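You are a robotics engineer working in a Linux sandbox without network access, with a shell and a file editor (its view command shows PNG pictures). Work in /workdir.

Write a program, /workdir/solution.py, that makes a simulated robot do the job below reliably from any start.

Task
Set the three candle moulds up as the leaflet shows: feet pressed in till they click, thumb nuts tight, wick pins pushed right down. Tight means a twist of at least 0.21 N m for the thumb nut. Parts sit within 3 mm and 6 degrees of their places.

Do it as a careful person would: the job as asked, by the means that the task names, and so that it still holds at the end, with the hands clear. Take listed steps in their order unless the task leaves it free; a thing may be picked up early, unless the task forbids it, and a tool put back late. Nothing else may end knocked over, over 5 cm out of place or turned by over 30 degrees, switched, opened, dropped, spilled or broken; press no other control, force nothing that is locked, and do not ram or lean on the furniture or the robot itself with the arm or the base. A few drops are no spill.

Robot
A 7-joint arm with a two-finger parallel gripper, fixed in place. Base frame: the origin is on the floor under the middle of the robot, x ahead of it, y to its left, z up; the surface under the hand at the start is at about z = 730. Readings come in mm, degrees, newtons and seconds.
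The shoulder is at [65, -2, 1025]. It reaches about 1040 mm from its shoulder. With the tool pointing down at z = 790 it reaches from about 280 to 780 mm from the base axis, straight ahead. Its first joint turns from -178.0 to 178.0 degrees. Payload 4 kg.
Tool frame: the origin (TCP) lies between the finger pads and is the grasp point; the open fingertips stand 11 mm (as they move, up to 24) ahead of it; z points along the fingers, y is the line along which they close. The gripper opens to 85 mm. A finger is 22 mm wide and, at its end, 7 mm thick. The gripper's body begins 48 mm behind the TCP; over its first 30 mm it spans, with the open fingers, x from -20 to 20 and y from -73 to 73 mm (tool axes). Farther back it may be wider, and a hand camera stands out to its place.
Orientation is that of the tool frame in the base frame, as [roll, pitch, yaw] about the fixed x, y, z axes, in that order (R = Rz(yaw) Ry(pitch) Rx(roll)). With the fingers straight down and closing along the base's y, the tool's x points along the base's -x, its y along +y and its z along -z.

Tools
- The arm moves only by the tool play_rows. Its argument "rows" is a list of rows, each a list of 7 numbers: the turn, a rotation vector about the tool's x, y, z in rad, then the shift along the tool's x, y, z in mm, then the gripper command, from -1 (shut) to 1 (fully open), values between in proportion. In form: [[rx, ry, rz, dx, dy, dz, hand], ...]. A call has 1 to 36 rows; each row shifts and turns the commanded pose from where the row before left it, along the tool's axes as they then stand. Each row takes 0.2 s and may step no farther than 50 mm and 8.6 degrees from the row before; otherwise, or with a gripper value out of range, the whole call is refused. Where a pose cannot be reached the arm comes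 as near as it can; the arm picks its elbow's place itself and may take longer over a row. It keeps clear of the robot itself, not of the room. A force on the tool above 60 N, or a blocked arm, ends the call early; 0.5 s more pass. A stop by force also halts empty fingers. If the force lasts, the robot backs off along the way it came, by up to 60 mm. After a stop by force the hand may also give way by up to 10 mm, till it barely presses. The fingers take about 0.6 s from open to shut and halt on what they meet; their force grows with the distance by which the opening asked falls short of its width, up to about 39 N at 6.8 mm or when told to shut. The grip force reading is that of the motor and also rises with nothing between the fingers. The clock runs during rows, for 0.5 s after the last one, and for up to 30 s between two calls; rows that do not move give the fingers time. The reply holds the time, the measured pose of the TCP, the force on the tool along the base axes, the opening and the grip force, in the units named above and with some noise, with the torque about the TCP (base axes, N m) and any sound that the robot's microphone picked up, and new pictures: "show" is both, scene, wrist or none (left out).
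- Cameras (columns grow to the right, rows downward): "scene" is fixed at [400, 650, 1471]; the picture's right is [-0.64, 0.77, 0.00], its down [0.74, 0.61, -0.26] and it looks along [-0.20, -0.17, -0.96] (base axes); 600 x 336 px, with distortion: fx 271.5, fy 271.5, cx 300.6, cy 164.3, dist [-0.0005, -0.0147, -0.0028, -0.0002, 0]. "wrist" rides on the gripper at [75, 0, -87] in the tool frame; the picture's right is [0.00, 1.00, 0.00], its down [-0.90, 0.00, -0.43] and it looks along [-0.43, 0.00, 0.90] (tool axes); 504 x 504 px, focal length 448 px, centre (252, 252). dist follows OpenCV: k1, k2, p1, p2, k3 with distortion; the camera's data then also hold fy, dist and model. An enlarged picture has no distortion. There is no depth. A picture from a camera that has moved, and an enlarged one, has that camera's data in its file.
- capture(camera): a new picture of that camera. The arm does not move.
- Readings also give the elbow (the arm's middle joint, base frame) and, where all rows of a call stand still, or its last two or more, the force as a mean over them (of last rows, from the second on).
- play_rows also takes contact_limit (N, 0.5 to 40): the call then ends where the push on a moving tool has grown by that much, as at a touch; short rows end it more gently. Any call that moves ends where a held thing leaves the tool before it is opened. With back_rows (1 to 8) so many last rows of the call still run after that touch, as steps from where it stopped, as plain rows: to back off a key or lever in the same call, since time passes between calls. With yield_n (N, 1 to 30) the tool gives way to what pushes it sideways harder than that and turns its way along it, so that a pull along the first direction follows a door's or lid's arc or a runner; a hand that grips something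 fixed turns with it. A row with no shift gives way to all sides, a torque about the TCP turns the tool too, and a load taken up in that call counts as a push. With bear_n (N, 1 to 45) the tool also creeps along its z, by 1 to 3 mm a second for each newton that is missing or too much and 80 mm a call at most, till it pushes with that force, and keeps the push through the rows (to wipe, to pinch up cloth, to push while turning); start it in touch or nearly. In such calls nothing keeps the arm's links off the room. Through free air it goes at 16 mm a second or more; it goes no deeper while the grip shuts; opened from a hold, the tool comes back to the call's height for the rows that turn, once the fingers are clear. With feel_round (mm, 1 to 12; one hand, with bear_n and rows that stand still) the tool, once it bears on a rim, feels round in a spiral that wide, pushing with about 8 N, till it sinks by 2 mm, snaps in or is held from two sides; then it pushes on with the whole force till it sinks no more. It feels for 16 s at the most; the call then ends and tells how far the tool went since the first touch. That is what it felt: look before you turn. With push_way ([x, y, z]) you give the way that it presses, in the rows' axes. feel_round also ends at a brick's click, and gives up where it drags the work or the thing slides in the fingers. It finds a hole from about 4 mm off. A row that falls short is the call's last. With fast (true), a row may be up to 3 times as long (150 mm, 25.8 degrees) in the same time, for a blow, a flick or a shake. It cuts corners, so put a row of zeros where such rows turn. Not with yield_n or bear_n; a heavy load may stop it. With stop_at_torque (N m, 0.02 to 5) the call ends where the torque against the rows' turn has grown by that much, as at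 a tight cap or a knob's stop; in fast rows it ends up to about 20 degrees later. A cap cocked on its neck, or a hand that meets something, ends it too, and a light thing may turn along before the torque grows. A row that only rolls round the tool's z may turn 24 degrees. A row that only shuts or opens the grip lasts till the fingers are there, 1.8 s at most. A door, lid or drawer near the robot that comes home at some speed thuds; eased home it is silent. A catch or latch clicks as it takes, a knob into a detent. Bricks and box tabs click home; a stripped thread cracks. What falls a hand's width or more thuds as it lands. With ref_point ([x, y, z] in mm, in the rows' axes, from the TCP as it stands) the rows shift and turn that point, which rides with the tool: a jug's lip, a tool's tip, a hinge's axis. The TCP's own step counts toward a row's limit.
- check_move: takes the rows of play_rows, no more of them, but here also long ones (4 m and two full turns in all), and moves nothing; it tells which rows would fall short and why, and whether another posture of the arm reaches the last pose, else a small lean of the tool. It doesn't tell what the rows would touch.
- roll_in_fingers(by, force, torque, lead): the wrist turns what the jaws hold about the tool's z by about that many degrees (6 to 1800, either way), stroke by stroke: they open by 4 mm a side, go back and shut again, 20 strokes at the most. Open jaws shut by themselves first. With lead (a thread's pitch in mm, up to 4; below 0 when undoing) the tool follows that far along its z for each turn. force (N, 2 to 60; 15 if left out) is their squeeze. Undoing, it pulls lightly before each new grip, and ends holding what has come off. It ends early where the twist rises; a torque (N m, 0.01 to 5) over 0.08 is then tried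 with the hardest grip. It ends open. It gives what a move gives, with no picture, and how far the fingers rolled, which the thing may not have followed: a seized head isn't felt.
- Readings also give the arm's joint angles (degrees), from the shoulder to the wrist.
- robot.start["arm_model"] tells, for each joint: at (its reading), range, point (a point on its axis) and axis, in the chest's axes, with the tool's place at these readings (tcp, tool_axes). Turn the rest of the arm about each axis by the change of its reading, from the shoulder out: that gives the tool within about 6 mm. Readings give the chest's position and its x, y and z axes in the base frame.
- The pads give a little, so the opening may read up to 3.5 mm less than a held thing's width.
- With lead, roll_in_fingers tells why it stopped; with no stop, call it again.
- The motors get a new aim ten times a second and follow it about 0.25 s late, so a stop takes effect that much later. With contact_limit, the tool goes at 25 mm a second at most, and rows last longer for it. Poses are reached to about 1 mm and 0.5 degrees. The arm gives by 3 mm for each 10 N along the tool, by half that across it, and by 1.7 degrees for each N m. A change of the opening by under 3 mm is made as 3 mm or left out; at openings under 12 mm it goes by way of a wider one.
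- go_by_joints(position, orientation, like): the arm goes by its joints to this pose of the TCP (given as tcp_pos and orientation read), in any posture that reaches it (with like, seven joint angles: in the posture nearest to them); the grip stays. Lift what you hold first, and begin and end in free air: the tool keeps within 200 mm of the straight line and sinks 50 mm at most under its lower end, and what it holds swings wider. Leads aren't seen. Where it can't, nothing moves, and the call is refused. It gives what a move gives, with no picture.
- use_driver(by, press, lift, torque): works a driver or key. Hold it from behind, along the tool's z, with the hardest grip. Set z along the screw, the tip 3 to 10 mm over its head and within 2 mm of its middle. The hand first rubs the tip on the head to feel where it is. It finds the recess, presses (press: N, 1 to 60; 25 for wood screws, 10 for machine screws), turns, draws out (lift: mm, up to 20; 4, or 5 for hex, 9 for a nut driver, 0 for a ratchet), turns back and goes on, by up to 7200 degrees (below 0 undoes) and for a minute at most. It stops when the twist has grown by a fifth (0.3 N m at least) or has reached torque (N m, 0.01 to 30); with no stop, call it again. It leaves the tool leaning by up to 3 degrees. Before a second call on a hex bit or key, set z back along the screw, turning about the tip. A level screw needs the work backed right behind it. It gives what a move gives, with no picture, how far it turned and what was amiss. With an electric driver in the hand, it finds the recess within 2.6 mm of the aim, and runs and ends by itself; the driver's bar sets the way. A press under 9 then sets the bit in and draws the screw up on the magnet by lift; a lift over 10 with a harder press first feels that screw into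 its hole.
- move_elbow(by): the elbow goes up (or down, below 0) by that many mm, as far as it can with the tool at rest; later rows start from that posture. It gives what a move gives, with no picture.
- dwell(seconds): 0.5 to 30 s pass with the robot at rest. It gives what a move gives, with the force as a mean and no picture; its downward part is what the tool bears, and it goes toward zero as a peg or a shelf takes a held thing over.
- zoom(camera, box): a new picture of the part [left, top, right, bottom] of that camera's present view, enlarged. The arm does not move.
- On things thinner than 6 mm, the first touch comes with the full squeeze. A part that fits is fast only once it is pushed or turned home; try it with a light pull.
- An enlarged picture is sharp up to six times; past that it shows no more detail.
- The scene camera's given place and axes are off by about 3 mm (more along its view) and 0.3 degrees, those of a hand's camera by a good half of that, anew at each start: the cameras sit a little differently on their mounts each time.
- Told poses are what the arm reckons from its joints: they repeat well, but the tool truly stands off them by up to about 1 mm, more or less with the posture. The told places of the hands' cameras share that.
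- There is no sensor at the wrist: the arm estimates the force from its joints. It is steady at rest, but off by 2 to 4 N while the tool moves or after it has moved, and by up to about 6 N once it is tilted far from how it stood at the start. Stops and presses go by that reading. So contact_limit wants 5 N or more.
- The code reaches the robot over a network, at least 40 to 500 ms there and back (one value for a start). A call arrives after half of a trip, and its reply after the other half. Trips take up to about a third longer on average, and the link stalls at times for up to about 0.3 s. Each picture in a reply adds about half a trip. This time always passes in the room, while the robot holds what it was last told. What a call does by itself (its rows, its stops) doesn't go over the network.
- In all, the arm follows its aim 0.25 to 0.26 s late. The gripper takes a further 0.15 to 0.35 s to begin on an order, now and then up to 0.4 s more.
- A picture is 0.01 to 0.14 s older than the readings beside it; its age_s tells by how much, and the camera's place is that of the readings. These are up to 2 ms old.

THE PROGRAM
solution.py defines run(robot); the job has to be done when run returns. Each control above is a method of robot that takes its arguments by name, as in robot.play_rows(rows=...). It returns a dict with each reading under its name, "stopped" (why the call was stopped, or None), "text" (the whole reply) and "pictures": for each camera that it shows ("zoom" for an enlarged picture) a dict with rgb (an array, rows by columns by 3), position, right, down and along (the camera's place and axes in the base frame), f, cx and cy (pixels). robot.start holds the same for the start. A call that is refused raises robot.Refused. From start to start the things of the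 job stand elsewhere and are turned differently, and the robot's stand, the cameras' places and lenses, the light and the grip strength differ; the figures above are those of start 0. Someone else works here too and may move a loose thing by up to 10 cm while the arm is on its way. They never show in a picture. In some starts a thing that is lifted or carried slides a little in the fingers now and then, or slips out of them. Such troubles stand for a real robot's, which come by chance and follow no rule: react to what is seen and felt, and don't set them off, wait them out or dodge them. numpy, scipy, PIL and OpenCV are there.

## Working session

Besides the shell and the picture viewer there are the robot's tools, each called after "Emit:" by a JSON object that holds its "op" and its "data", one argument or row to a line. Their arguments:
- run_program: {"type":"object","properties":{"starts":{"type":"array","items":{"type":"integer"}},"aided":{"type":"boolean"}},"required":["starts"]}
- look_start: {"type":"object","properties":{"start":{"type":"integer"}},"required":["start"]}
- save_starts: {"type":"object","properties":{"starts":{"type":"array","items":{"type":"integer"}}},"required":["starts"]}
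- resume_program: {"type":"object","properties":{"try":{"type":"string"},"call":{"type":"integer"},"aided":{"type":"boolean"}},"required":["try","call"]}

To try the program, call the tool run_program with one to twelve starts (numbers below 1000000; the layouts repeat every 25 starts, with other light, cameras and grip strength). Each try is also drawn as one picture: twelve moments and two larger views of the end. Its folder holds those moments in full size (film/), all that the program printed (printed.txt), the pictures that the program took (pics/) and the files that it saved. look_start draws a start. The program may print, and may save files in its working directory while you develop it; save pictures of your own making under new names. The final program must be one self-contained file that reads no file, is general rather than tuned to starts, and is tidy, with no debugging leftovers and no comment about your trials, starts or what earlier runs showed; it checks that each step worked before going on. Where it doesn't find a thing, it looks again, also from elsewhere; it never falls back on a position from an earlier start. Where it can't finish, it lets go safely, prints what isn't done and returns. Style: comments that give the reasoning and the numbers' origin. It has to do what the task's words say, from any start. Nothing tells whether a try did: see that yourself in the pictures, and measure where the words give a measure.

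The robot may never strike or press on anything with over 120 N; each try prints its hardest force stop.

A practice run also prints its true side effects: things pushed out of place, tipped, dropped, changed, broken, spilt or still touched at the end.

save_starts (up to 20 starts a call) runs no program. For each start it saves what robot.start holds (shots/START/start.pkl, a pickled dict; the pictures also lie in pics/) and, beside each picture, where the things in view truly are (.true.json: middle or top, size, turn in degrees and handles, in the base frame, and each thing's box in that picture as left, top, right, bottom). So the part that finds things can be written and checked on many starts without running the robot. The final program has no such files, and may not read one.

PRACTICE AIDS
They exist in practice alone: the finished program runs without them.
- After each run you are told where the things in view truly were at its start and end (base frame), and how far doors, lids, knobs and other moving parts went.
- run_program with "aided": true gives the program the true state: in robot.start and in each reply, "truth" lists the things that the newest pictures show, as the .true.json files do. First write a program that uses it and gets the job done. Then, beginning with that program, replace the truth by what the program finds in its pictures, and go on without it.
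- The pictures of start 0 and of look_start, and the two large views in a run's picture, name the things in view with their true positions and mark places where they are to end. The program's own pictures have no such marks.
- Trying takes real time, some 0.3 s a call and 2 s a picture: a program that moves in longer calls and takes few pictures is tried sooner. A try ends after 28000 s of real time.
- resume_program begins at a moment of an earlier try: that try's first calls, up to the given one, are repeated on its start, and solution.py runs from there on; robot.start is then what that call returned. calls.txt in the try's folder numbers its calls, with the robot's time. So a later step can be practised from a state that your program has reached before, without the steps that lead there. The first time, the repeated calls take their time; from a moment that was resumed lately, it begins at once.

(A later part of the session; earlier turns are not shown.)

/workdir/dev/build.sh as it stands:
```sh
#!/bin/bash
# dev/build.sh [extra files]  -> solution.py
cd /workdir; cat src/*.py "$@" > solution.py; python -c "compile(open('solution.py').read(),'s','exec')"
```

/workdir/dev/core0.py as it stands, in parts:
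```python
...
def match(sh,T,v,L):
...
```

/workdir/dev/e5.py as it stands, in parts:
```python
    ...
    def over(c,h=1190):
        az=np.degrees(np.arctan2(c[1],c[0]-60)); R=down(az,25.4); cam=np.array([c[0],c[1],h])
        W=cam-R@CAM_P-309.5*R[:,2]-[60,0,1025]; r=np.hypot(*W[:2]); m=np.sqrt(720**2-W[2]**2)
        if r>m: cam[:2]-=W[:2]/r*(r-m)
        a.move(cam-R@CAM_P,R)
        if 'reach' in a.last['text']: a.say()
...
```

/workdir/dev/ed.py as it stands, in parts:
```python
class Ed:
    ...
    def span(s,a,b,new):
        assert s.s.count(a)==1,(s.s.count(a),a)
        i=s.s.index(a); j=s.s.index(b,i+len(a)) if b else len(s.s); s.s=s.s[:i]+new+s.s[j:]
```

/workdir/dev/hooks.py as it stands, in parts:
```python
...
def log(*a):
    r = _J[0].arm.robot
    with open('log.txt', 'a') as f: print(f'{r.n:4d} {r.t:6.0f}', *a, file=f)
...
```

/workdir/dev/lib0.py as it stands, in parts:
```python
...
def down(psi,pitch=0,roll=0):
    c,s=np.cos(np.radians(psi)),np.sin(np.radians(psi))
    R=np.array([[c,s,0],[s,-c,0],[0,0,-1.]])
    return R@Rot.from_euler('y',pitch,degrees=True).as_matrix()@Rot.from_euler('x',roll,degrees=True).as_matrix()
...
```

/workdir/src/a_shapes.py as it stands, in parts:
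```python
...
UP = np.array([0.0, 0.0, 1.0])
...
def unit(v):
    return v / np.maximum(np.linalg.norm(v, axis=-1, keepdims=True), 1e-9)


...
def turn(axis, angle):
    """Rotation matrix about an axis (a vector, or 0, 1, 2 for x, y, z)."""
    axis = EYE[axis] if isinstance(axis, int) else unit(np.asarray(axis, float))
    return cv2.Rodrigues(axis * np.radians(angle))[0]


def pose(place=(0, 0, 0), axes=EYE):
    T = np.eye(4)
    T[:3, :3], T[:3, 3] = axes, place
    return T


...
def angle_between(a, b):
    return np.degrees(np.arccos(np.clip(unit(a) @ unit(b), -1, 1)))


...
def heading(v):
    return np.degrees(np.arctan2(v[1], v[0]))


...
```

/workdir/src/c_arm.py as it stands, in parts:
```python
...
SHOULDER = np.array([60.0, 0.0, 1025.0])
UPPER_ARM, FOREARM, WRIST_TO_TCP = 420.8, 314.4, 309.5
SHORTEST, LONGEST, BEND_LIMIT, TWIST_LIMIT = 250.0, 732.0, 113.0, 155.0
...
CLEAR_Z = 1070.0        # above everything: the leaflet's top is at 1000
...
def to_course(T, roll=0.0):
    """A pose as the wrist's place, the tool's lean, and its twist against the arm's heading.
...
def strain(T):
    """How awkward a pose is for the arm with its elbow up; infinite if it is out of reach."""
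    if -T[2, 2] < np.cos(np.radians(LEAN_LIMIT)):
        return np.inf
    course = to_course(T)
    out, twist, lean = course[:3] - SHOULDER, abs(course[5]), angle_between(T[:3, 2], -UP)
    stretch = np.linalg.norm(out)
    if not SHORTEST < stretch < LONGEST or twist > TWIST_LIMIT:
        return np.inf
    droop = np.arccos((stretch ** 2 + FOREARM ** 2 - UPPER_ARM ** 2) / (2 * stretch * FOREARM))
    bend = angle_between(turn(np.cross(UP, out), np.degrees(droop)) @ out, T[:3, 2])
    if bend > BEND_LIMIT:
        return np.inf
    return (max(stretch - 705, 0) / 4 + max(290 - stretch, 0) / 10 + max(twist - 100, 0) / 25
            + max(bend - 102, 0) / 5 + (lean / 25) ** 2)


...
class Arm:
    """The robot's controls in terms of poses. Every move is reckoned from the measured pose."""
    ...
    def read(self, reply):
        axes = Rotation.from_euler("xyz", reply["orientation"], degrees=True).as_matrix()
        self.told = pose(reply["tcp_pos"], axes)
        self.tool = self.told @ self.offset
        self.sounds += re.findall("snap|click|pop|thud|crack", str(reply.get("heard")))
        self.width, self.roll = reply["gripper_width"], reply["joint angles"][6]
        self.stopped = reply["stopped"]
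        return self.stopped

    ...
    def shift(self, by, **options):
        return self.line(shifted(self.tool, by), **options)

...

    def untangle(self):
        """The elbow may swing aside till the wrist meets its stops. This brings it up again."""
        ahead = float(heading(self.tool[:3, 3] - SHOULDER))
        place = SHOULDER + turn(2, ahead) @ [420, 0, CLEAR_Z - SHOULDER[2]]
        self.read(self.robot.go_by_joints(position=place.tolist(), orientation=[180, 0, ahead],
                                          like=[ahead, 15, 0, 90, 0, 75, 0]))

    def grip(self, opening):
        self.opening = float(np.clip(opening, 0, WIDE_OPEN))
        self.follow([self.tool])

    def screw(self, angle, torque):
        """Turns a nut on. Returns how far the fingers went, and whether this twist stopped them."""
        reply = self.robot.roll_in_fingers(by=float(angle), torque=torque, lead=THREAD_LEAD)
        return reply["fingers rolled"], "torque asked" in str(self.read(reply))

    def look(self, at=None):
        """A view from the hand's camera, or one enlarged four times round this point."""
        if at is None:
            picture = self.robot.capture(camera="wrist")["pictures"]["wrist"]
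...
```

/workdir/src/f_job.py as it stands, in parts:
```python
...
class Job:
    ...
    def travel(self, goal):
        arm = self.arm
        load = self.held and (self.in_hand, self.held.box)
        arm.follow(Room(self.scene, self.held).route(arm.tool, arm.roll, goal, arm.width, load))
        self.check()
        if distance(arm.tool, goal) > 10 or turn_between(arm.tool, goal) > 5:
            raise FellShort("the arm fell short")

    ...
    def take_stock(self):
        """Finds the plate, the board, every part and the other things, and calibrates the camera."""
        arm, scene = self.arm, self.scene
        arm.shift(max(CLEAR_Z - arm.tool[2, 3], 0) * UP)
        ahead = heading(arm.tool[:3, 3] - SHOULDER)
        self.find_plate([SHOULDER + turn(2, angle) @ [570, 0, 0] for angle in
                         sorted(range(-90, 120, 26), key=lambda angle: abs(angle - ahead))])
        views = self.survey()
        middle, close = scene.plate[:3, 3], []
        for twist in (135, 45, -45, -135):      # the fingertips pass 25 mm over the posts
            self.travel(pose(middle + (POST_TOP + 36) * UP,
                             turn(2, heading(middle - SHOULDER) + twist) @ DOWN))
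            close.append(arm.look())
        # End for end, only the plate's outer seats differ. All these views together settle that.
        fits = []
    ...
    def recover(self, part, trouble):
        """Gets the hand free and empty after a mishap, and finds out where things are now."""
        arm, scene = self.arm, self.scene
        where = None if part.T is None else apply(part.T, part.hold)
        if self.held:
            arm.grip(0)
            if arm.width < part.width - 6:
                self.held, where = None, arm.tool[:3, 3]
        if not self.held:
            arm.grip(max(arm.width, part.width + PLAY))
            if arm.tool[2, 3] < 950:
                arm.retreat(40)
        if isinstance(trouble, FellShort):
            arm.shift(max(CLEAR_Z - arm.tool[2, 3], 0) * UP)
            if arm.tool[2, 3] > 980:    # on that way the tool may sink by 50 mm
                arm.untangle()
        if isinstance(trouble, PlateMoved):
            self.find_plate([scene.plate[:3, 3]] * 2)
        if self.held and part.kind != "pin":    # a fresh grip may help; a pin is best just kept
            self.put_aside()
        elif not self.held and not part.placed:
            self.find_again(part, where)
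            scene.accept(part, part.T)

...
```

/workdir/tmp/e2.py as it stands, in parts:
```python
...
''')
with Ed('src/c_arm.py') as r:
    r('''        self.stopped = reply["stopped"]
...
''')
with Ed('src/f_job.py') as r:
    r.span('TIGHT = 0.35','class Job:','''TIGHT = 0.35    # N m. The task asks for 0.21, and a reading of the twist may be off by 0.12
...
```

```bash
cd /workdir; grep -n "square tube" runs/035_start152/log.txt | head -3; sed -n '/== square tube/,$p' runs/035_start152/log.txt | cut -c1-260 | head -50
```

```text
15:  29     61   find square tube 8 [(0.92, [340, 17, 752], 90)] 22s 
53: 129    239 == square tube [327.6  54.8 751.6] y17.7 t89.7 real 215s
55: 132    251   gate square tube 0.87 moved [-1.2  0.3 -0.1] tilt 89.9 [v16]
 129    239 == square tube [327.6  54.8 751.6] y17.7 t89.7 real 215s
 129    239   grasp (0.0, 45.0, 0.0, 0.0, 0.0) staged lean 45
 132    251   gate square tube 0.87 moved [-1.2  0.3 -0.1] tilt 89.9 [v16]
 138    261   took 42.8
 140    267   held [  0.99 174.  ] slid [-0.3 -0.   0.5] 0.5 ['[v17]']
 143    274      * play_rows {'contact_limit': 5} [294.1, 583.5, 807.4] F [1.8, 0.3, 2.0] w 42.8 ["stopped in row 5: the force on the tool changed by as much as was asked; the commanded pose now lies on the row's line, as far along as the tool got"]
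 145    277   grasp (0.0, 0.0, 0.0, 0.0, 0.0) direct lean 0
 148    286   gate square tube 0.86 moved [-0.7 -1.   0.4] tilt 0.0 [v18]
 154    296   took 43.2
 155    300      * play_rows {} [429.6, 463.9, 971.3] F [-0.8, 2.4, -0.6] w 43.2 ['out of reach, approached as far as the arm can: row 12 (row 12: joint 6, 7 at its end (1 is at the shoulder); short by 27.0 mm and 7.0 degrees)']
 155    300 !! TROUBLE FellShort('the arm fell short') travel:1308 < hover:1526 < put_in:1576 < install:1659 < finish:1791 < attend_to:1776
 157    302      * play_rows {} [428.5, 462.8, 982.3] F [0.8, -1.6, -1.0] w 43.2 ['out of reach, approached as far as the arm can: row 1 (row 1: joint 6, 7 at its end (1 is at the shoulder); short by 9.0 mm and 0.0 degrees)']
 158    304      * play_rows {} [428.5, 460.7, 981.7] F [0.5, -1.4, -1.1] w 43.2 ['out of reach, approached as far as the arm can: row 3 (row 3: joint 6, 7 at its end (1 is at the shoulder); short by 26.0 mm and 6.0 degrees)']
 158    304 !! TROUBLE FellShort('the arm fell short') travel:1308 < hover:1526 < put_in:1576 < finish:1786 < attend_to:1776
 160    306      * play_rows {} [427.4, 460.1, 990.7] F [0.7, 0.6, -1.3] w 43.2 ['out of reach, approached as far as the arm can: row 1 (row 1: joint 6, 7 at its end (1 is at the shoulder); short by 8.0 mm and 0.0 degrees)']
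 161    308      * play_rows {} [427.8, 459.5, 990.8] F [-0.4, 0.2, -1.6] w 43.2 ['out of reach, approached as far as the arm can: row 3 (row 3: joint 6, 7 at its end (1 is at the shoulder); short by 26.0 mm and 6.0 degrees)']
 161    308 !! TROUBLE FellShort('the arm fell short') travel:1308 < hover:1526 < put_in:1576 < finish:1786 < attend_to:1776
 163    310      * play_rows {} [426.4, 458.7, 1000.2] F [1.4, -0.1, -0.4] w 43.2 ['out of reach, approached as far as the arm can: row 1 (row 1: joint 6, 7 at its end (1 is at the shoulder); short by 10.0 mm and 0.0 degrees)']
 164    312      * play_rows {} [427.0, 457.6, 999.9] F [1.4, 0.3, -0.7] w 43.2 ['out of reach, approached as far as the arm can: row 3 (row 3: joint 6, 7 at its end (1 is at the shoulder); short by 26.0 mm and 6.0 degrees)']
 164    312 !! TROUBLE FellShort('the arm fell short') travel:1308 < hover:1526 < put_in:1576 < finish:1786 < attend_to:1776
 166    314      * play_rows {} [425.9, 457.3, 1007.8] F [2.1, 0.2, -0.6] w 43.2 ['out of reach, approached as far as the arm can: row 1 (row 1: joint 6, 7 at its end (1 is at the shoulder); short by 9.0 mm and 0.0 degrees)']
 166    314 == square tube [299.1 588.5 739. ] y-44.9 t0.0 real 255s
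 167    316      * play_rows {} [426.4, 456.4, 1008.0] F [0.8, 0.9, -0.1] w 43.2 ['out of reach, approached as far as the arm can: row 3 (row 3: joint 6, 7 at its end (1 is at the shoulder); short by 26.0 mm and 6.0 degrees)']
 167    316 !! TROUBLE FellShort('the arm fell short') travel:1308 < hover:1526 < put_in:1576 < finish:1786 < attend_to:1776
 169    318      * play_rows {} [424.6, 455.7, 1015.7] F [1.0, -0.9, -0.6] w 43.2 ['out of reach, approached as far as the arm can: row 1 (row 1: joint 6, 7 at its end (1 is at the shoulder); short by 7.0 mm and 0.0 degrees)']
 170    320      * play_rows {} [425.1, 454.7, 1016.1] F [1.0, -0.5, -1.4] w 43.2 ['out of reach, approached as far as the arm can: row 3 (row 3: joint 6, 7 at its end (1 is at the shoulder); short by 26.0 mm and 6.0 degrees)']
 170    320 !! TROUBLE FellShort('the arm fell short') travel:1308 < hover:1526 < put_in:1576 < finish:1786 < attend_to:1776
 172    322      * play_rows {} [424.2, 453.5, 1023.9] F [1.1, 0.4, -1.5] w 43.2 ['out of reach, approached as far as the arm can: row 1 (row 1: joint 6, 7 at its end (1 is at the shoulder); short by 10.0 mm and 0.0 degrees)']
 173    324      * play_rows {} [424.0, 453.7, 1023.9] F [1.2, 0.5, -1.4] w 43.2 ['out of reach, approached as far as the arm can: row 3 (row 3: joint 6, 7 at its end (1 is at the shoulder); short by 26.0 mm and 7.0 degrees)']
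 173    324 !! TROUBLE FellShort('the arm fell short') travel:1308 < hover:1526 < put_in:1576 < finish:1786 < attend_to:1776
 175    326      * play_rows {} [422.7, 453.0, 1031.0] F [0.2, 0.4, -2.0] w 43.2 ['out of reach, approached as far as the arm can: row 1 (row 1: joint 6, 7 at its end (1 is at the shoulder); short by 8.0 mm and 0.0 degrees)']
 176    327      * play_rows {} [423.3, 451.7, 1030.5] F [0.4, -0.5, -1.8] w 43.2 ['out of reach, approached as far as the arm can: row 3 (row 3: joint 6, 7 at its end (1 is at the shoulder); short by 27.0 mm and 7.0 degrees)']
 176    327 !! TROUBLE FellShort('the arm fell short') travel:1308 < hover:1526 < put_in:1576 < finish:1786 < attend_to:1776
 178    329      * play_rows {} [421.9, 450.9, 1039.3] F [-0.4, 1.3, -0.8] w 43.2 ['out of reach, approached as far as the arm can: row 1 (row 1: joint 6, 7 at its end (1 is at the shoulder); short by 11.0 mm and 0.0 degrees)']
 180    335   held [  0.99 176.  ] slid [ 0.3 -0.  -0.3] 0.5 ['[v19]']
 183    341      * play_rows {'contact_limit': 5} [540.3, 129.4, 811.9] F [1.1, 1.3, 1.6] w 43.2 ["stopped in row 5: the force on the tool changed by as much as was asked; the commanded pose now lies on the row's line, as far along as the tool got"]
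```

```bash
cd /workdir && tail -n 55 runs/035_start152/arm.txt | awk '{print}' | sed -E 's/\] \[[-0-9., ]+\] \[[-0-9., ]+\] ([0-9.]+) \[/] \1 [/' | cut -c1-200
```

```text
127 play_rows 3 237.2 [449.2, 294.3, 852.0] [-179.9, 0.0, 90.4] 24.5 [47.0, 36.5, 15.8, 94.5, -12.1, 50.7, 64.0] None
128 play_rows 1 238.7 [449.5, 294.5, 852.5] [-179.9, 0.0, 90.4] 63.2 [47.0, 36.5, 15.8, 94.5, -12.1, 50.8, 63.9] None
130 play_rows 1 246.5 [449.4, 294.5, 852.5] [-179.9, 0.0, 90.4] 53.0 [47.0, 36.5, 15.8, 94.5, -12.1, 50.8, 63.9] None
131 play_rows 19 251.2 [319.2, 84.4, 801.2] [-179.9, 45.1, 107.7] 53.0 [73.1, 45.5, 23.0, 125.8, 29.1, 43.0, 28.2] None
133 play_rows 2 253.1 [322.9, 69.2, 784.8] [-179.9, 45.1, 107.7] 53.0 [72.7, 48.5, 25.1, 127.7, 29.9, 37.7, 28.0] None
134 play_rows 1 254.1 [325.7, 58.4, 775.9] [-179.8, 45.1, 107.8] 53.0 [71.9, 50.2, 25.9, 128.8, 31.2, 34.6, 27.2] None
135 play_rows 2 255.8 [330.6, 45.0, 760.3] [-179.8, 44.6, 107.7] 53.0 [70.5, 52.9, 27.1, 130.1, 33.0, 29.7, 26.2] None
136 play_rows 1 256.9 [330.6, 45.2, 760.4] [-179.8, 44.5, 107.7] 53.0 [70.5, 52.9, 27.1, 130.1, 33.0, 29.7, 26.2] None
137 play_rows 1 258.9 [330.9, 44.7, 760.6] [-179.8, 44.4, 107.7] 42.8 [70.5, 52.8, 27.2, 130.3, 33.2, 29.5, 26.2] None
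138 play_rows 6 261.0 [330.5, 45.0, 810.6] [-179.9, 44.7, 107.7] 42.8 [70.7, 43.6, 27.4, 130.8, 33.5, 37.5, 29.7] None
139 play_rows 26 267.4 [294.5, 583.3, 856.6] [179.9, -44.5, 44.9] 42.8 [104.8, 45.5, 38.8, 108.9, -0.9, -4.4, -38.7] None
141 play_rows 1 268.9 [294.8, 583.6, 857.2] [179.9, -45.8, 45.3] 42.8 [105.8, 46.1, 39.8, 110.0, -1.3, -6.6, -38.8] None
142 play_rows 3 271.6 [294.3, 582.6, 813.3] [180.0, -45.4, 45.1] 42.8 [104.2, 51.3, 37.5, 110.4, -2.9, -11.6, -39.9] None
143 play_rows 5 273.6 [294.1, 583.5, 807.4] [180.0, -45.4, 45.1] 42.8 [104.1, 52.1, 37.3, 110.3, -3.3, -12.2, -40.0] stopped in row 5: the force on the tool changed by as much as was asked; the comman
144 play_rows 1 275.0 [293.3, 583.0, 807.5] [180.0, -45.4, 45.1] 53.0 [104.2, 52.1, 37.4, 110.4, -3.4, -12.3, -40.0] None
145 play_rows 4 276.8 [263.1, 552.9, 849.5] [180.0, -45.4, 45.2] 53.0 [111.7, 45.3, 42.2, 116.8, -4.7, -9.9, -38.6] None
146 play_rows 1 277.9 [263.2, 553.2, 849.6] [180.0, -45.4, 45.2] 53.0 [111.6, 45.3, 42.2, 116.7, -4.7, -9.8, -38.6] None
147 play_rows 15 285.7 [300.8, 589.2, 870.2] [-179.7, 0.0, 44.8] 53.0 [50.4, 61.3, -49.3, 53.6, -137.7, -79.7, 136.1] None
149 play_rows 2 287.8 [299.9, 588.5, 846.3] [179.8, 0.1, 45.3] 53.0 [50.4, 62.9, -48.9, 55.2, -136.5, -77.5, 135.5] None
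150 play_rows 1 288.9 [299.9, 589.5, 832.9] [179.8, 0.1, 45.3] 53.0 [50.4, 63.9, -48.7, 55.9, -135.9, -76.1, 135.0] None
151 play_rows 2 290.6 [299.0, 589.0, 811.0] [-179.7, -0.1, 44.8] 53.0 [49.8, 65.1, -48.5, 58.0, -135.1, -73.1, 133.6] None
152 play_rows 1 291.7 [298.8, 589.0, 810.8] [-179.7, -0.1, 44.8] 53.0 [49.8, 65.1, -48.5, 58.0, -135.1, -73.0, 133.6] None
153 play_rows 1 293.8 [299.5, 588.5, 811.2] [-179.6, -0.1, 44.8] 43.2 [49.7, 65.1, -48.5, 58.1, -135.0, -73.0, 133.6] None
154 play_rows 6 295.9 [299.1, 588.4, 861.2] [-179.7, -0.1, 44.8] 43.2 [50.2, 61.6, -49.1, 55.1, -137.5, -78.1, 135.4] None
155 play_rows 17 300.3 [429.6, 463.9, 971.3] [-179.7, 0.1, 83.7] 43.2 [29.5, 76.2, -114.0, 56.0, -88.8, -117.5, 175.4] None
156 play_rows 1 301.3 [429.6, 463.9, 971.1] [-179.7, 0.1, 83.7] 43.2 [29.5, 76.2, -113.9, 56.0, -88.9, -117.4, 175.5] None
157 play_rows 5 302.4 [428.5, 462.8, 982.3] [179.9, -0.2, 83.7] 43.2 [29.6, 75.1, -114.0, 55.7, -89.4, -117.8, 175.5] None
158 play_rows 8 304.2 [428.5, 460.7, 981.7] [180.0, -0.2, 83.7] 43.2 [29.2, 75.2, -114.0, 56.3, -89.5, -117.8, 175.2] None
159 play_rows 1 305.2 [428.6, 460.7, 981.9] [179.9, -0.2, 83.7] 43.2 [29.2, 75.2, -114.0, 56.3, -89.5, -117.8, 175.2] None
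160 play_rows 5 306.2 [427.4, 460.1, 990.7] [180.0, -0.1, 83.7] 43.2 [29.5, 74.2, -114.0, 55.2, -89.9, -118.3, 175.5] None
161 play_rows 9 308.0 [427.8, 459.5, 990.8] [179.9, -0.2, 83.7] 43.2 [29.4, 74.2, -114.0, 55.4, -90.0, -118.3, 175.6] None
162 play_rows 1 309.0 [427.8, 459.5, 990.8] [179.9, -0.2, 83.7] 43.2 [29.4, 74.2, -114.0, 55.4, -90.0, -118.3, 175.6] None
163 play_rows 4 310.0 [426.4, 458.7, 1000.2] [179.8, -0.8, 83.7] 43.2 [28.8, 72.6, -112.6, 55.5, -92.2, -117.3, 175.4] None
164 play_rows 9 311.9 [427.0, 457.6, 999.9] [179.8, -0.8, 83.7] 43.2 [28.6, 72.7, -112.7, 55.7, -92.2, -117.3, 175.4] None
165 play_rows 1 312.9 [426.9, 457.7, 999.9] [179.8, -0.8, 83.7] 43.2 [28.6, 72.7, -112.6, 55.7, -92.2, -117.3, 175.4] None
166 play_rows 4 313.9 [425.9, 457.3, 1007.8] [179.4, -1.1, 83.7] 43.2 [28.7, 71.8, -112.7, 55.5, -92.5, -117.5, 175.3] None
167 play_rows 9 315.7 [426.4, 456.4, 1008.0] [179.5, -1.1, 83.6] 43.2 [28.6, 71.9, -112.7, 55.6, -92.5, -117.5, 175.3] None
168 play_rows 1 316.8 [426.3, 456.5, 1008.0] [179.4, -1.1, 83.7] 43.2 [28.6, 71.9, -112.7, 55.6, -92.5, -117.5, 175.3] None
169 play_rows 4 317.8 [424.6, 455.7, 1015.7] [179.4, -1.1, 83.7] 43.2 [28.8, 71.1, -112.7, 54.9, -92.9, -118.0, 175.5] None
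170 play_rows 9 319.6 [425.1, 454.7, 1016.1] [179.4, -1.1, 83.7] 43.2 [28.7, 71.0, -112.7, 55.0, -93.0, -118.0, 175.5] None
171 play_rows 1 320.6 [425.0, 454.8, 1015.6] [179.5, -1.1, 83.7] 43.2 [28.7, 71.1, -112.7, 55.0, -93.0, -118.0, 175.5] None
172 play_rows 3 321.7 [424.2, 453.5, 1023.9] [179.0, -1.3, 83.2] 43.2 [28.5, 69.7, -111.5, 54.9, -94.4, -117.5, 175.1] None
173 play_rows 9 323.5 [424.0, 453.7, 1023.9] [179.0, -1.3, 83.2] 43.2 [28.5, 69.7, -111.5, 54.8, -94.4, -117.5, 175.1] None
174 play_rows 1 324.6 [424.0, 453.7, 1023.9] [179.0, -1.3, 83.2] 43.2 [28.5, 69.7, -111.5, 54.8, -94.4, -117.5, 175.1] None
175 play_rows 3 325.6 [422.7, 453.0, 1031.0] [179.0, -1.4, 83.2] 43.2 [28.7, 69.0, -111.5, 54.1, -94.7, -117.9, 175.4] None
176 play_rows 10 327.3 [423.3, 451.7, 1030.5] [179.0, -1.4, 83.2] 43.2 [28.5, 69.0, -111.6, 54.3, -94.7, -117.9, 175.3] None
177 play_rows 1 328.3 [423.2, 451.8, 1030.5] [179.0, -1.3, 83.2] 43.2 [28.5, 69.0, -111.6, 54.3, -94.7, -117.9, 175.3] None
178 play_rows 2 329.4 [421.9, 450.9, 1039.3] [179.0, -2.0, 83.2] 43.2 [28.2, 68.2, -112.0, 54.4, -95.2, -118.0, 175.1] None
179 play_rows 21 335.0 [539.8, 129.6, 862.3] [-180.0, 0.0, 0.0] 43.2 [-22.3, 66.9, -84.2, 90.1, -113.2, -84.7, 114.6] None
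181 play_rows 1 336.6 [540.5, 129.9, 860.5] [-179.8, -0.3, -0.3] 43.2 [-22.5, 67.0, -84.1, 90.4, -112.8, -84.1, 114.1] None
182 play_rows 3 339.3 [540.0, 129.3, 815.8] [-179.4, 0.1, -0.3] 43.2 [-22.5, 70.5, -80.9, 92.6, -109.7, -80.0, 112.8] None
183 play_rows 5 341.4 [540.3, 129.4, 811.9] [-179.4, 0.0, -0.3] 43.2 [-22.5, 71.2, -81.1, 92.8, -108.9, -80.1, 112.4] stopped in row 5: the force on the tool changed by as much as was asked; the comma
184 play_rows 1 342.9 [540.3, 129.4, 811.9] [-179.4, 0.0, -0.3] 53.0 [-22.5, 71.2, -81.1, 92.8, -108.9, -80.1, 112.4] None
185 play_rows 4 344.6 [540.1, 128.9, 872.3] [-179.4, -0.1, -0.3] 53.0 [-22.9, 65.8, -84.4, 89.7, -114.5, -84.5, 115.2] None
186 play_rows 6 347.4 [541.0, 129.0, 1068.8] [-179.5, 0.1, -0.3] 53.0 [-19.2, 51.6, -91.6, 67.1, -126.1, -104.8, 126.2] None
```

```bash
cd /workdir && for d in runs/035*; do echo "$d pop:$(grep -c pop $d/log.txt) off:$(grep -c 'come off' $d/log.txt) $(grep -E 'turned .* 0.3 ' $d/log.txt | awk '{printf "%s:%s%s ", $4,$6,($8=="True"?"*":"")}')"; done
```

```text
runs/035_start129 pop:0 off:0 7:2132 8:2132 7:2162 8:2162 7:2192 8:2192 7:2193* 8:2222 8:2239* 7:2194* 8:2245* 
runs/035_start140 pop:0 off:0 7:2132 8:2132 7:2162 8:2162 7:2192 8:2192 7:2193* 8:2194* 7:2193* 8:2210* 
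runs/035_start150 pop:0 off:1 7:2132 8:2132 7:2162 8:2162 7:2192 8:2192 7:2193* 8:2222 8:2251 8:2252* 7:2194* 8:2254* 
runs/035_start151 pop:0 off:0 7:2132 8:2132 7:2162 8:2162 7:2192 8:2192 7:2194* 8:2214* 7:2195* 8:2225* 
runs/035_start152 pop:0 off:0 
runs/035_start153 pop:0 off:0 7:2132 8:2132 7:2162 8:2162 7:2192 8:2192 7:2193* 8:2222 8:2223* 7:2194* 8:2225* 
runs/035_start155 pop:0 off:0 7:2132 8:2132 7:2162 8:2162 7:2192 8:2192 7:2193* 8:2209* 7:2194* 8:2211* 
runs/035_start156 pop:0 off:0 7:2132 8:2132 7:2162 8:2162 7:2192 8:2192 7:2193* 8:2222 8:2228* 7:2194* 8:2230* 
runs/035_start158 pop:0 off:0 7:2132 8:2132 7:2162 8:2162 7:2192 8:2192 7:2194* 8:2194* 7:2195* 8:2212* 
runs/035_start159 pop:0 off:0 7:2132 8:2132 7:2162 8:2162 7:2192 8:2192 7:2193* 8:2194* 7:2194* 8:2224 8:2226* 
runs/035_start164 pop:0 off:0 7:2132 8:2132 7:2162 8:2162 7:2192 8:2192 7:2193* 8:2194* 7:2195* 8:2195* 
runs/035_start170 pop:0 off:0 7:2132 8:2132 7:2162 8:2162 7:2192 8:2192 7:2193* 8:2194* 7:2194* 8:2211* 
```

```bash
cd /workdir && sed -n '155,166p' runs/035_start152/calls.txt | cut -c1-400; cat > tmp/jj.py <<'E'
import re,sys,glob
import numpy as np
for d in sorted(sum([glob.glob(f'runs/{a}*') for a in sys.argv[1:]],[])):
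    try: L=open(d+'/arm.txt').readlines()
    except: continue
    J=[];N=[]
    for l in L:
        m=re.match(r'(\d+) (\w+) (\d+) (\S+) (\[.*?\]) (\[.*?\]) (\[.*?\]) (\[.*?\]) (\S+) (\[.*?\]) (.*)',l)
        J.append(eval(m[10])); N.append(int(m[1]))
    J=np.array(J)
    print(d[5:],'j3',J[:,2].min(),J[:,2].max(),'j5',J[:,4].min(),J[:,4].max(),'j6',J[:,5].min(),J[:,5].max(),'j7',J[:,6].min(),J[:,6].max(), 'gbj' if any('go_by' in l for l in L) else '', 'short' if 'out of reach' in open(d+'/log.txt').read() else '')
E
python tmp/jj.py 026 027 029 035
```

```text
155 300.3 s play_rows
156 301.3 s play_rows
157 302.4 s play_rows
158 304.2 s play_rows
159 305.2 s play_rows
160 306.2 s play_rows
161 308.0 s play_rows
162 309.0 s play_rows
163 310.0 s play_rows
164 311.9 s play_rows
165 312.9 s play_rows
166 313.9 s play_rows
026_start1 j3 -59.3 53.4 j5 -54.2 38.2 j6 -9.2 95.1 j7 -160.6 136.9  
026_start14 j3 -2.0 66.1 j5 -45.4 15.5 j6 40.8 90.1 j7 -100.9 134.8  
026_start18 j3 -43.7 32.8 j5 -22.4 73.1 j6 -12.4 99.2 j7 -134.4 144.0  
026_start2 j3 -30.0 63.5 j5 -99.8 41.3 j6 15.8 89.3 j7 -175.7 167.3  
026_start20 j3 -23.4 57.6 j5 -67.6 19.4 j6 -11.8 99.8 j7 -106.6 132.2  
026_start22 j3 -66.1 40.5 j5 -29.6 37.0 j6 -12.8 91.0 j7 -167.4 147.1  
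027_start100 j3 -17.7 63.2 j5 -50.4 13.8 j6 16.8 92.7 j7 -175.4 131.7  
027_start103 j3 -152.1 -80.7 j5 -79.5 21.9 j6 40.6 106.3 j7 -156.4 156.2  
027_start104 j3 -51.5 63.8 j5 -64.8 17.0 j6 -18.7 96.3 j7 -175.6 129.9  
027_start105 j3 -48.4 63.6 j5 -62.4 29.8 j6 -43.6 85.1 j7 -175.5 135.9  
027_start106 j3 -21.8 64.2 j5 -67.3 25.2 j6 13.9 87.7 j7 -175.5 135.5  
027_start107 j3 -25.9 54.0 j5 -38.8 33.9 j6 5.9 91.7 j7 -141.7 131.2  
027_start108 j3 -45.8 41.2 j5 -27.0 43.9 j6 21.3 91.4 j7 -161.8 147.1  
027_start109 j3 -55.1 64.4 j5 -38.1 50.1 j6 20.7 90.6 j7 -175.5 151.4  
027_start111 j3 -1.7 71.6 j5 -62.8 17.5 j6 24.2 85.5 j7 -98.5 138.8  
027_start112 j3 -32.5 36.7 j5 -23.4 23.9 j6 37.5 89.3 j7 -118.9 142.3  
027_start113 j3 -24.6 128.2 j5 -55.0 43.8 j6 26.5 98.1 j7 -171.8 143.0  
027_start115 j3 -1.0 75.1 j5 -63.2 16.5 j6 36.7 111.9 j7 -103.9 139.3  
029_start110 j3 -62.8 42.8 j5 -30.3 55.9 j6 24.5 97.6 j7 -168.1 147.7  
029_start116 j3 -25.0 63.8 j5 -68.1 14.8 j6 10.2 88.9 j7 -102.4 134.0  
029_start117 j3 -39.4 100.3 j5 -70.9 13.0 j6 -38.4 90.0 j7 -105.0 136.6  
029_start119 j3 -28.8 64.0 j5 -55.9 19.7 j6 24.3 89.1 j7 -175.7 133.3  
029_start121 j3 -48.2 55.2 j5 -43.9 42.8 j6 5.6 94.9 j7 -166.6 134.6  
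029_start123 j3 -34.8 64.2 j5 -44.6 30.1 j6 25.2 88.1 j7 -175.4 141.8  
029_start124 j3 -40.0 66.7 j5 -56.2 30.8 j6 23.0 88.8 j7 -175.3 136.2  
029_start129 j3 -47.0 64.7 j5 -41.1 35.2 j6 -10.2 87.6 j7 -175.6 143.5  
029_start132 j3 -29.6 61.4 j5 -80.8 17.5 j6 23.5 95.0 j7 -105.5 162.9  
029_start136 j3 -65.8 63.7 j5 -38.4 87.4 j6 26.1 88.5 j7 -175.4 148.1  
029_start137 j3 -48.1 63.7 j5 -40.5 43.2 j6 15.9 88.0 j7 -175.5 146.4  
029_start140 j3 -41.3 118.7 j5 -36.1 73.8 j6 30.7 92.2 j7 -124.0 143.8 gbj short
035_start129 j3 -47.0 29.8 j5 -29.0 35.4 j6 -16.0 95.9 j7 -126.0 143.5  
035_start140 j3 -40.8 50.1 j5 -33.3 31.0 j6 27.2 95.9 j7 -175.8 143.8  
035_start150 j3 -22.4 60.7 j5 -39.5 14.3 j6 19.9 89.7 j7 -173.3 136.0  
035_start151 j3 -60.3 21.7 j5 -17.4 52.0 j6 -8.2 94.3 j7 -162.8 127.9  
035_start152 j3 -114.0 59.0 j5 -137.7 33.5 j6 -118.3 85.5 j7 -104.6 175.6  short
035_start153 j3 -30.5 74.3 j5 -69.4 21.0 j6 18.2 91.0 j7 -175.6 143.9  
035_start155 j3 -61.9 61.5 j5 -55.8 43.2 j6 -40.9 90.4 j7 -173.7 157.0  
035_start156 j3 -45.7 19.8 j5 -27.8 58.9 j6 14.2 95.7 j7 -125.2 144.2  
035_start158 j3 -27.9 45.0 j5 -48.2 21.0 j6 21.4 94.8 j7 -113.0 137.4  
035_start159 j3 -23.7 80.2 j5 -57.0 28.5 j6 28.4 88.8 j7 -175.5 141.4  
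035_start164 j3 -29.4 68.9 j5 -41.8 82.1 j6 26.4 89.5 j7 -175.4 136.8  
035_start170 j3 -30.7 44.4 j5 -59.5 27.4 j6 -0.1 99.8 j7 -115.5 122.7  
```

```bash
cd /workdir && cat > solution.py <<'E'
import numpy as np
def run(robot):
    s = robot.start
    print(s['tcp_pos'], s['orientation'], s['joint angles'], s['elbow'])
    for j in s['arm_model']['joints'] if isinstance(s['arm_model'], dict) and 'joints' in s['arm_model'] else [s['arm_model']]: print(j)
    def t(name, **k):
        try:
            r = getattr(robot, name)(**k); print(name, k if name != 'play_rows' else '', '->', r['tcp_pos'], r['orientation'], r['joint angles'], r['elbow'], r['stopped'], r['clock']); return r
        except robot.Refused as e: print(name, k, 'REFUSED', e)
    a = 51.
    P = [60 + 420 * np.cos(np.radians(a)), 420 * np.sin(np.radians(a)), 1070.]
    P = list(map(float, P))
    if t('go_by_joints', position=P, orientation=[180, 0, a], like=[a, 15, 0, 90, 0, 75, 0]): return
    t('move_elbow', by=300)
    if t('go_by_joints', position=P, orientation=[180, 0, a], like=[a, 15, 0, 90, 0, 75, 0]): return
    P[2] = 1150.
    if t('go_by_joints', position=P, orientation=[180, 0, a], like=[a, 15, 0, 90, 0, 75, 0]): return
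    if t('go_by_joints', position=P, orientation=[180, 0, a]): return
E
```

```text
(no output)
```

Emit:
{"op": "resume_program", "data": {
  "try": "035_start152",
  "call": 157
}}

```text
start 152: the program ran to its end; ended at 309 s after 5 calls; force stops 0; side effects: mould tube is still touched; picture: runs/036_start152/film.png
truly, at the start (base frame, mm): square mould tube middle [340.0, 17.0, 751.0], turned -162.0 degrees; wick pin middle [554.0, 430.0, 799.0], turned -90.0 degrees; round mould tube middle [419.0, 169.0, 779.0], turned 166.0 degrees; wick pin middle [554.0, 371.0, 799.0], turned -90.0 degrees; six-sided mould tube middle [257.0, 309.0, 779.0], turned -74.0 degrees; wick pin middle [554.0, 309.0, 799.0], turned -90.0 degrees; wick bridge middle [348.0, 370.0, 746.0], turned -90.0 degrees; square mould foot middle [442.0, 557.0, 753.0], turned -54.0 degrees; round mould foot middle [443.0, 652.0, 753.0], turned -156.0 degrees; six-sided mould foot middle [360.0, 643.0, 753.0], turned -107.0 degrees; thumb nut middle [242.0, 466.0, 742.0], turned -110.0 degrees; thumb nut middle [259.0, 216.0, 747.0], turned -90.0 degrees; mould base plate middle [450.0, 370.0, 809.0], turned -90.0 degrees; candle mould board middle [420.0, 370.0, 754.0], turned -90.0 degrees
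truly, at the end (base frame, mm): square mould tube middle [325.0, 328.0, 1118.0], turned 141.0 degrees; wick pin middle [554.0, 430.0, 799.0], turned -90.0 degrees; round mould tube middle [419.0, 169.0, 779.0], turned 166.0 degrees; wick pin middle [554.0, 371.0, 799.0], turned -90.0 degrees; six-sided mould tube middle [257.0, 309.0, 779.0], turned -74.0 degrees; wick pin middle [554.0, 309.0, 799.0], turned -90.0 degrees; wick bridge middle [348.0, 370.0, 746.0], turned -90.0 degrees; square mould foot middle [450.0, 445.0, 765.0], turned -90.0 degrees; round mould foot middle [450.0, 370.0, 765.0], turned -114.0 degrees; six-sided mould foot middle [450.0, 295.0, 765.0], turned 30.0 degrees; thumb nut middle [241.0, 466.0, 742.0], turned -110.0 degrees; thumb nut middle [259.0, 216.0, 747.0], turned -90.0 degrees; mould base plate middle [450.0, 370.0, 809.0], turned -90.0 degrees; candle mould board middle [420.0, 370.0, 754.0], turned -90.0 degrees
[428.7, 462.9, 982.4] [179.9, -0.2, 83.7] [29.6, 75.1, -114.0, 55.7, -89.4, -117.8, 175.5] [418.8, 187.1, 1138.9]
{'at': [63.42, 11.48, -2.72, 82.99, 0.57, 85.52, 113.95], 'range': [[-175.0, 175.0], [-126.0, 126.0], [-175.0, 175.0], [2.0, 145.0], [-175.0, 175.0], [-117.0, 117.0], [-175.0, 175.0]], 'point': [[60.0, 0.0, -128.4], [64.8, -2.4, 0.0], [89.2, 32.2, 206.2], [102.2, 72.2, 412.4], [180.4, 264.9, 396.3], [223.0, 361.5, 388.0], [222.9, 361.6, 220.6]], 'axis': [[0.0, 0.0, 1.0], [-0.8943, 0.4474, 0.0], [-0.0891, -0.1781, -0.98], [-0.9141, 0.4053, 0.0094], [-0.4034, -0.9117, 0.0777], [-0.9145, 0.4046, -0.0004], [-0.0005, -0.0002, 1.0]], 'slides': [False, False, False, False, False, False, False], 'tcp': [223.0, 361.6, 78.5], 'tool_axes': [[-1.0, -0.0014, -0.0005], [-0.0014, 1.0, 0.0002], [0.0005, 0.0002, -1.0]]}
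go_by_joints {'position': [324.31456424093176, 326.4013038119278, 1070.0], 'orientation': [180, 0, 51.0], 'like': [51.0, 15, 0, 90, 0, 75, 0]} REFUSED it found no way there; nothing moved
move_elbow {'by': 300} -> [428.6, 463.1, 982.0] [179.9, -0.1, 83.7] [29.6, 75.1, -113.9, 55.7, -89.3, -117.8, 175.4] [419.0, 188.0, 1138.1] None 303.9
go_by_joints {'position': [324.31456424093176, 326.4013038119278, 1070.0], 'orientation': [180, 0, 51.0], 'like': [51.0, 15, 0, 90, 0, 75, 0]} REFUSED it found no way there; nothing moved
go_by_joints {'position': [324.31456424093176, 326.4013038119278, 1150.0], 'orientation': [180, 0, 51.0], 'like': [51.0, 15, 0, 90, 0, 75, 0]} REFUSED it found no way there; nothing moved
go_by_joints {'position': [324.31456424093176, 326.4013038119278, 1150.0], 'orientation': [180, 0, 51.0]} -> [324.1, 326.0, 1150.1] [-179.9, 0.1, 51.2] [11.2, 27.6, -70.7, 68.7, -153.8, -100.4, 156.6] [248.0, 26.8, 1401.1] None 308.9
```

```bash
cd /workdir && dev/build.sh && cat > tmp/jb.py <<'E'
import re,sys,glob
sys.path.insert(0,'.')
from solution import *
import matplotlib; matplotlib.use('Agg')
E
python -c "import matplotlib" 2>&1; cat > tmp/jb.py <<'E'
import re,sys,glob
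sys.path.insert(0,'.')
from solution import *
D=[]
for d in sorted(sum([glob.glob(f'runs/{a}*') for a in ('026','027','029','035')],[])):
    if '103' in d: continue
    for l in open(d+'/arm.txt'):
        m=re.match(r'(\d+) (\w+) (\d+) (\S+) (\[.*?\]) (\[.*?\]) (\[.*?\]) (\[.*?\]) (\S+) (\[.*?\]) (.*)',l)
        if '152' in d and int(m[1])>146: break
        T=pose(eval(m[5]),Rotation.from_euler('xyz',eval(m[6]),degrees=True).as_matrix()); J=eval(m[10])
        out=to_course(T)[:3]-SHOULDER; s=np.linalg.norm(out)
        droop=np.degrees(np.arccos(np.clip((s**2+FOREARM**2-UPPER_ARM**2)/(2*s*FOREARM),-1,1)))
        side=unit(np.cross(UP,out)); fore=unit(turn(side,droop)@out); under=np.cross(side,fore)
        z=T[:3,2]
        D.append((d[5:],int(m[1]),np.degrees(np.arctan2(z@under,z@fore)),np.degrees(np.arcsin(z@side)),s,*J))
A=np.array([x[2:] for x in D])
print(len(A))
for lo in range(-50,70,10):
    k=(A[:,0]>=lo)&(A[:,0]<lo+10)
    if k.any(): print(lo,k.sum(),len({D[i][0] for i in np.where(k)[0]}),'runs j6',np.percentile(A[k,8],[0,10,50,90,100]).round(),'j5',np.percentile(abs(A[k,7]),[50,100]).round(),'j3',np.percentile(abs(A[k,5]),[50,100]).round())
last=None
for x in D:
    if x[10]<8 and (x[0],x[1]//15)!=last: last=(x[0],x[1]//15); print(x[0],x[1],np.round(x[2:]).astype(int))
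E
python tmp/jb.py
```

```text
Traceback (most recent call last):
  File "<string>", line 1, in <module>
    import matplotlib
ModuleNotFoundError: No module named 'matplotlib'
18352
-50 2 1 runs j6 [-41. -41. -41. -40. -40.] j5 [12. 12.] j3 [34. 35.]
-40 18 3 runs j6 [-44. -43. -40. -35. -32.] j5 [22. 28.] j3 [39. 48.]
-30 4 2 runs j6 [-30. -28. -23. -23. -22.] j5 [18. 28.] j3 [ 1. 37.]
-20 40 12 runs j6 [-19. -16. -12.  -8.  60.] j5 [ 18. 100.] j3 [34. 52.]
-10 39 12 runs j6 [-17.  -8.  -2.   0.  59.] j5 [ 9. 96.] j3 [40. 59.]
0 52 12 runs j6 [ 2.  4.  7. 46. 62.] j5 [30. 90.] j3 [14. 60.]
10 125 22 runs j6 [10. 14. 19. 35. 50.] j5 [23. 79.] j3 [17. 52.]
20 388 37 runs j6 [19. 23. 28. 37. 52.] j5 [19. 68.] j3 [15. 61.]
30 1013 41 runs j6 [29. 33. 38. 47. 74.] j5 [19. 71.] j3 [ 16. 119.]
40 1917 41 runs j6 [39. 42. 48. 54. 81.] j5 [15. 74.] j3 [ 19. 128.]
50 4750 41 runs j6 [44. 53. 58. 62. 90.] j5 [ 8. 72.] j3 [ 13. 100.]
60 4456 41 runs j6 [58. 61. 66. 70. 92.] j5 [11. 69.] j3 [15. 94.]
026_start1 201 [ -7  41 324 -46  53 -56 129   6  -4  65]
026_start18 43 [ -3  22 338 -15  41 -35 127  13  -2  38]
026_start18 45 [-13  26 322 -18  47 -35 130  16 -12  41]
026_start20 159 [-15 -24 452  63  52  32 107 -22 -12 -32]
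026_start20 165 [-14 -23 493  58  60  30  98 -21 -11 -32]
026_start20 197 [  2  -8 593  59  60  13  74  -2   2 -14]
026_start22 279 [  8  -7 308  49  25  11 133  18   8 -68]
026_start22 285 [ -9 -18 285  76  38  36 138  22  -9 -74]
027_start104 86 [ -5  22 332 -22  47 -47 128 -65 -10 118]
027_start104 90 [-11  23 328 -25  56 -52 128 -56 -19 113]
027_start105 39 [-15  -7 318  17  35   3 132 -20 -16   7]
027_start105 45 [-16  -7 290  17  30   2 136 -20 -17   6]
027_start105 145 [-38  11 314 -30  56 -48 131 -24 -43  57]
027_start105 150 [-40  10 357 -26  64 -45 123 -21 -43  58]
027_start107 104 [   7  -30  296   85   46   42  136   12    7 -103]
027_start107 105 [   6  -30  296   85   47   41  136   11    6 -103]
029_start117 196 [-32   3 427 -42  59 -39 110 -25 -38  51]
029_start121 42 [  6  35 292 -37  52 -42 135 -30   6 127]
029_start121 91 [  7 -23 297  76  40  38 136  -7   7 -76]
029_start129 90 [ -2  22 336 -16  40 -37 127   1  -1  50]
035_start129 106 [ -6  18 324 -10  37 -33 129  -7  -5  47]
035_start151 63 [  6 -14 294  56  34  22 136  20   6 -89]
035_start151 221 [ -2  41 327 -48  51 -59 128  23   0  47]
035_start151 225 [-12  42 322 -43  57 -50 129  25  -8  49]
035_start152 139 [ -7 -23 441 105  46  39 109  -1  -4 -39]
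035_start155 43 [ -2  21 338 -28  39 -36 127  10  -1  38]
035_start155 45 [ -2  22 337 -29  39 -37 127  10  -1  38]
035_start155 150 [-39  11 313 -22  50 -35 132 -12 -40  38]
035_start170 164 [ -5 -31 482  73  58  44 101  -8   1 -48]
035_start170 166 [ -6 -31 495  70  61  43  98  -8   0 -48]
035_start170 203 [  1  -9 591  59  60  14  74   6   2 -22]
```

```bash
cd /workdir && cat > tmp/e.py <<'E'
import sys; sys.path.insert(0,'dev')
from ed import Ed
with Ed('src/c_arm.py') as r:
    r.span('''    def untangle(self):''','''    def grip(self, opening):''','''    def untangle(self):
        """Goes up, and by the joints into the usual posture: elbow up, wrist bent down.

        The elbow may swing aside till the wrist meets its stops, and a wrist that passes through
        straight may turn over. That can only be undone by way of a straight wrist.
        """
        self.shift(max(CLEAR_Z - self.tool[2, 3], 0) * UP)
        if self.tool[2, 3] < 960:   # on the way the tool may sink by 50 mm
            return
        ahead = float(heading(self.tool[:3, 3] - SHOULDER))
        for shoulder, elbow, wrist in ((0, 120, 5), (15, 90, 75)):
            slopes = np.cumsum([shoulder, elbow, wrist]).tolist()
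            place = sum(turn(2, ahead) @ turn(1, slope) @ (length * UP)
                        for slope, length in zip(slopes, (UPPER_ARM, FOREARM, WRIST_TO_TCP)))
            self.read(self.robot.go_by_joints(position=(SHOULDER + place).tolist(),
                                              orientation=[180, slopes[-1] - 180, ahead],
                                              like=[ahead, shoulder, 0, elbow, 0, wrist, 0]))

''')
    r('''        self.width, self.roll = reply["gripper_width"], reply["joint angles"][6]
        self.stopped = reply["stopped"]
''','''        *_, forearm, bend, self.roll = reply["joint angles"]
        self.turned_over = bend < 0 and abs(forearm) > 90
        self.width, self.stopped = reply["gripper_width"], reply["stopped"]
''')
    r('''    bend = angle_between(turn(np.cross(UP, out), np.degrees(droop)) @ out, T[:3, 2])
    if bend > BEND_LIMIT:
        return np.inf
    return (max(stretch - 705, 0) / 4 + max(290 - stretch, 0) / 10 + max(twist - 100, 0) / 25
            + max(bend - 102, 0) / 5 + (lean / 25) ** 2)
''','''    aside = unit(np.cross(UP, out))
    forearm = turn(aside, np.degrees(droop)) @ unit(out)
    bend = angle_between(forearm, T[:3, 2])
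    if bend > BEND_LIMIT:
        return np.inf
    inward = 90 - angle_between(np.cross(aside, forearm), T[:3, 2])     # near 0 it may turn over
    return (max(stretch - 705, 0) / 4 + max(290 - stretch, 0) / 10 + max(twist - 100, 0) / 25
            + max(bend - 102, 0) / 5 + np.clip(15 - inward, 0, 25) / 5 + (lean / 25) ** 2)
''')
with Ed('src/f_job.py') as r:
    r('''            arm.shift(max(CLEAR_Z - arm.tool[2, 3], 0) * UP)
            if arm.tool[2, 3] > 980:    # on that way the tool may sink by 50 mm
                arm.untangle()
''','''            arm.untangle()
''')
    r('''        arm = self.arm
        load = self.held and''','''        arm = self.arm
        if arm.turned_over:
            with suppress(arm.robot.Refused):
                arm.untangle()
        load = self.held and''')
E
python tmp/e.py; dev/build.sh; cat > tmp/x4.py <<'E'

def run(robot):
    a = Arm(robot); a.opening = 0
    print(a.tool[:3,3], a.turned_over, robot.start['joint angles'])
    old = a.read
    def rd(r): print(r['clock'], r['tcp_pos'], r['orientation'], r['joint angles'], r['gripper_width'], r['stopped']); return old(r)
    a.read = rd
    a.untangle()
E
dev/build.sh tmp/x4.py; sed -n '/^def turn(/,/^def /p' src/a_shapes.py
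```

```text
def turn(axis, angle):
    """Rotation matrix about an axis (a vector, or 0, 1, 2 for x, y, z)."""
    axis = EYE[axis] if isinstance(axis, int) else unit(np.asarray(axis, float))
    return cv2.Rodrigues(axis * np.radians(angle))[0]


def pose(place=(0, 0, 0), axes=EYE):
```

Emit:
{"op": "resume_program", "data": {
  "try": "035_start152",
  "call": 157
}}

```text
start 152: the program crashed; ended at 304 s after 2 calls; force stops 0; side effects: mould tube is still touched; picture: runs/037_start152/film.png
truly, at the start (base frame, mm): square mould tube middle [340.0, 17.0, 751.0], turned -162.0 degrees; wick pin middle [554.0, 430.0, 799.0], turned -90.0 degrees; round mould tube middle [419.0, 169.0, 779.0], turned 166.0 degrees; wick pin middle [554.0, 371.0, 799.0], turned -90.0 degrees; six-sided mould tube middle [257.0, 309.0, 779.0], turned -74.0 degrees; wick pin middle [554.0, 309.0, 799.0], turned -90.0 degrees; wick bridge middle [348.0, 370.0, 746.0], turned -90.0 degrees; square mould foot middle [442.0, 557.0, 753.0], turned -54.0 degrees; round mould foot middle [443.0, 652.0, 753.0], turned -156.0 degrees; six-sided mould foot middle [360.0, 643.0, 753.0], turned -107.0 degrees; thumb nut middle [242.0, 466.0, 742.0], turned -110.0 degrees; thumb nut middle [259.0, 216.0, 747.0], turned -90.0 degrees; mould base plate middle [450.0, 370.0, 809.0], turned -90.0 degrees; candle mould board middle [420.0, 370.0, 754.0], turned -90.0 degrees
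truly, at the end (base frame, mm): square mould tube middle [428.0, 464.0, 959.0], turned 173.0 degrees; wick pin middle [554.0, 430.0, 799.0], turned -90.0 degrees; round mould tube middle [419.0, 169.0, 779.0], turned 166.0 degrees; wick pin middle [554.0, 371.0, 799.0], turned -90.0 degrees; six-sided mould tube middle [257.0, 309.0, 779.0], turned -74.0 degrees; wick pin middle [554.0, 309.0, 799.0], turned -90.0 degrees; wick bridge middle [348.0, 370.0, 746.0], turned -90.0 degrees; square mould foot middle [450.0, 445.0, 765.0], turned -90.0 degrees; thumb nut middle [241.0, 466.0, 742.0], turned -110.0 degrees; mould base plate middle [450.0, 370.0, 809.0], turned -90.0 degrees; candle mould board middle [420.0, 370.0, 754.0], turned -90.0 degrees
[428.7 462.9 982.4] False [29.6, 75.1, -114.0, 55.7, -89.4, -117.8, 175.5]
303.4 [427.8, 461.9, 991.3] [180.0, -0.2, 83.2] [29.6, 73.7, -112.9, 54.7, -90.8, -117.6, 175.3] 43.2 None
Traceback (most recent call last):
  File "solution.py", line 1861, in run
    a.untangle()
    ~~~~~~~~~~^^
  File "solution.py", line 651, in untangle
    self.read(self.robot.go_by_joints(position=(SHOULDER + place).tolist(),
              ~~~~~~~~~~~~~~~~~~~~~~~^^^^^^^^^^^^^^^^^^^^^^^^^^^^^^^^^^^^^^
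Refused: it found no way there; nothing moved
```

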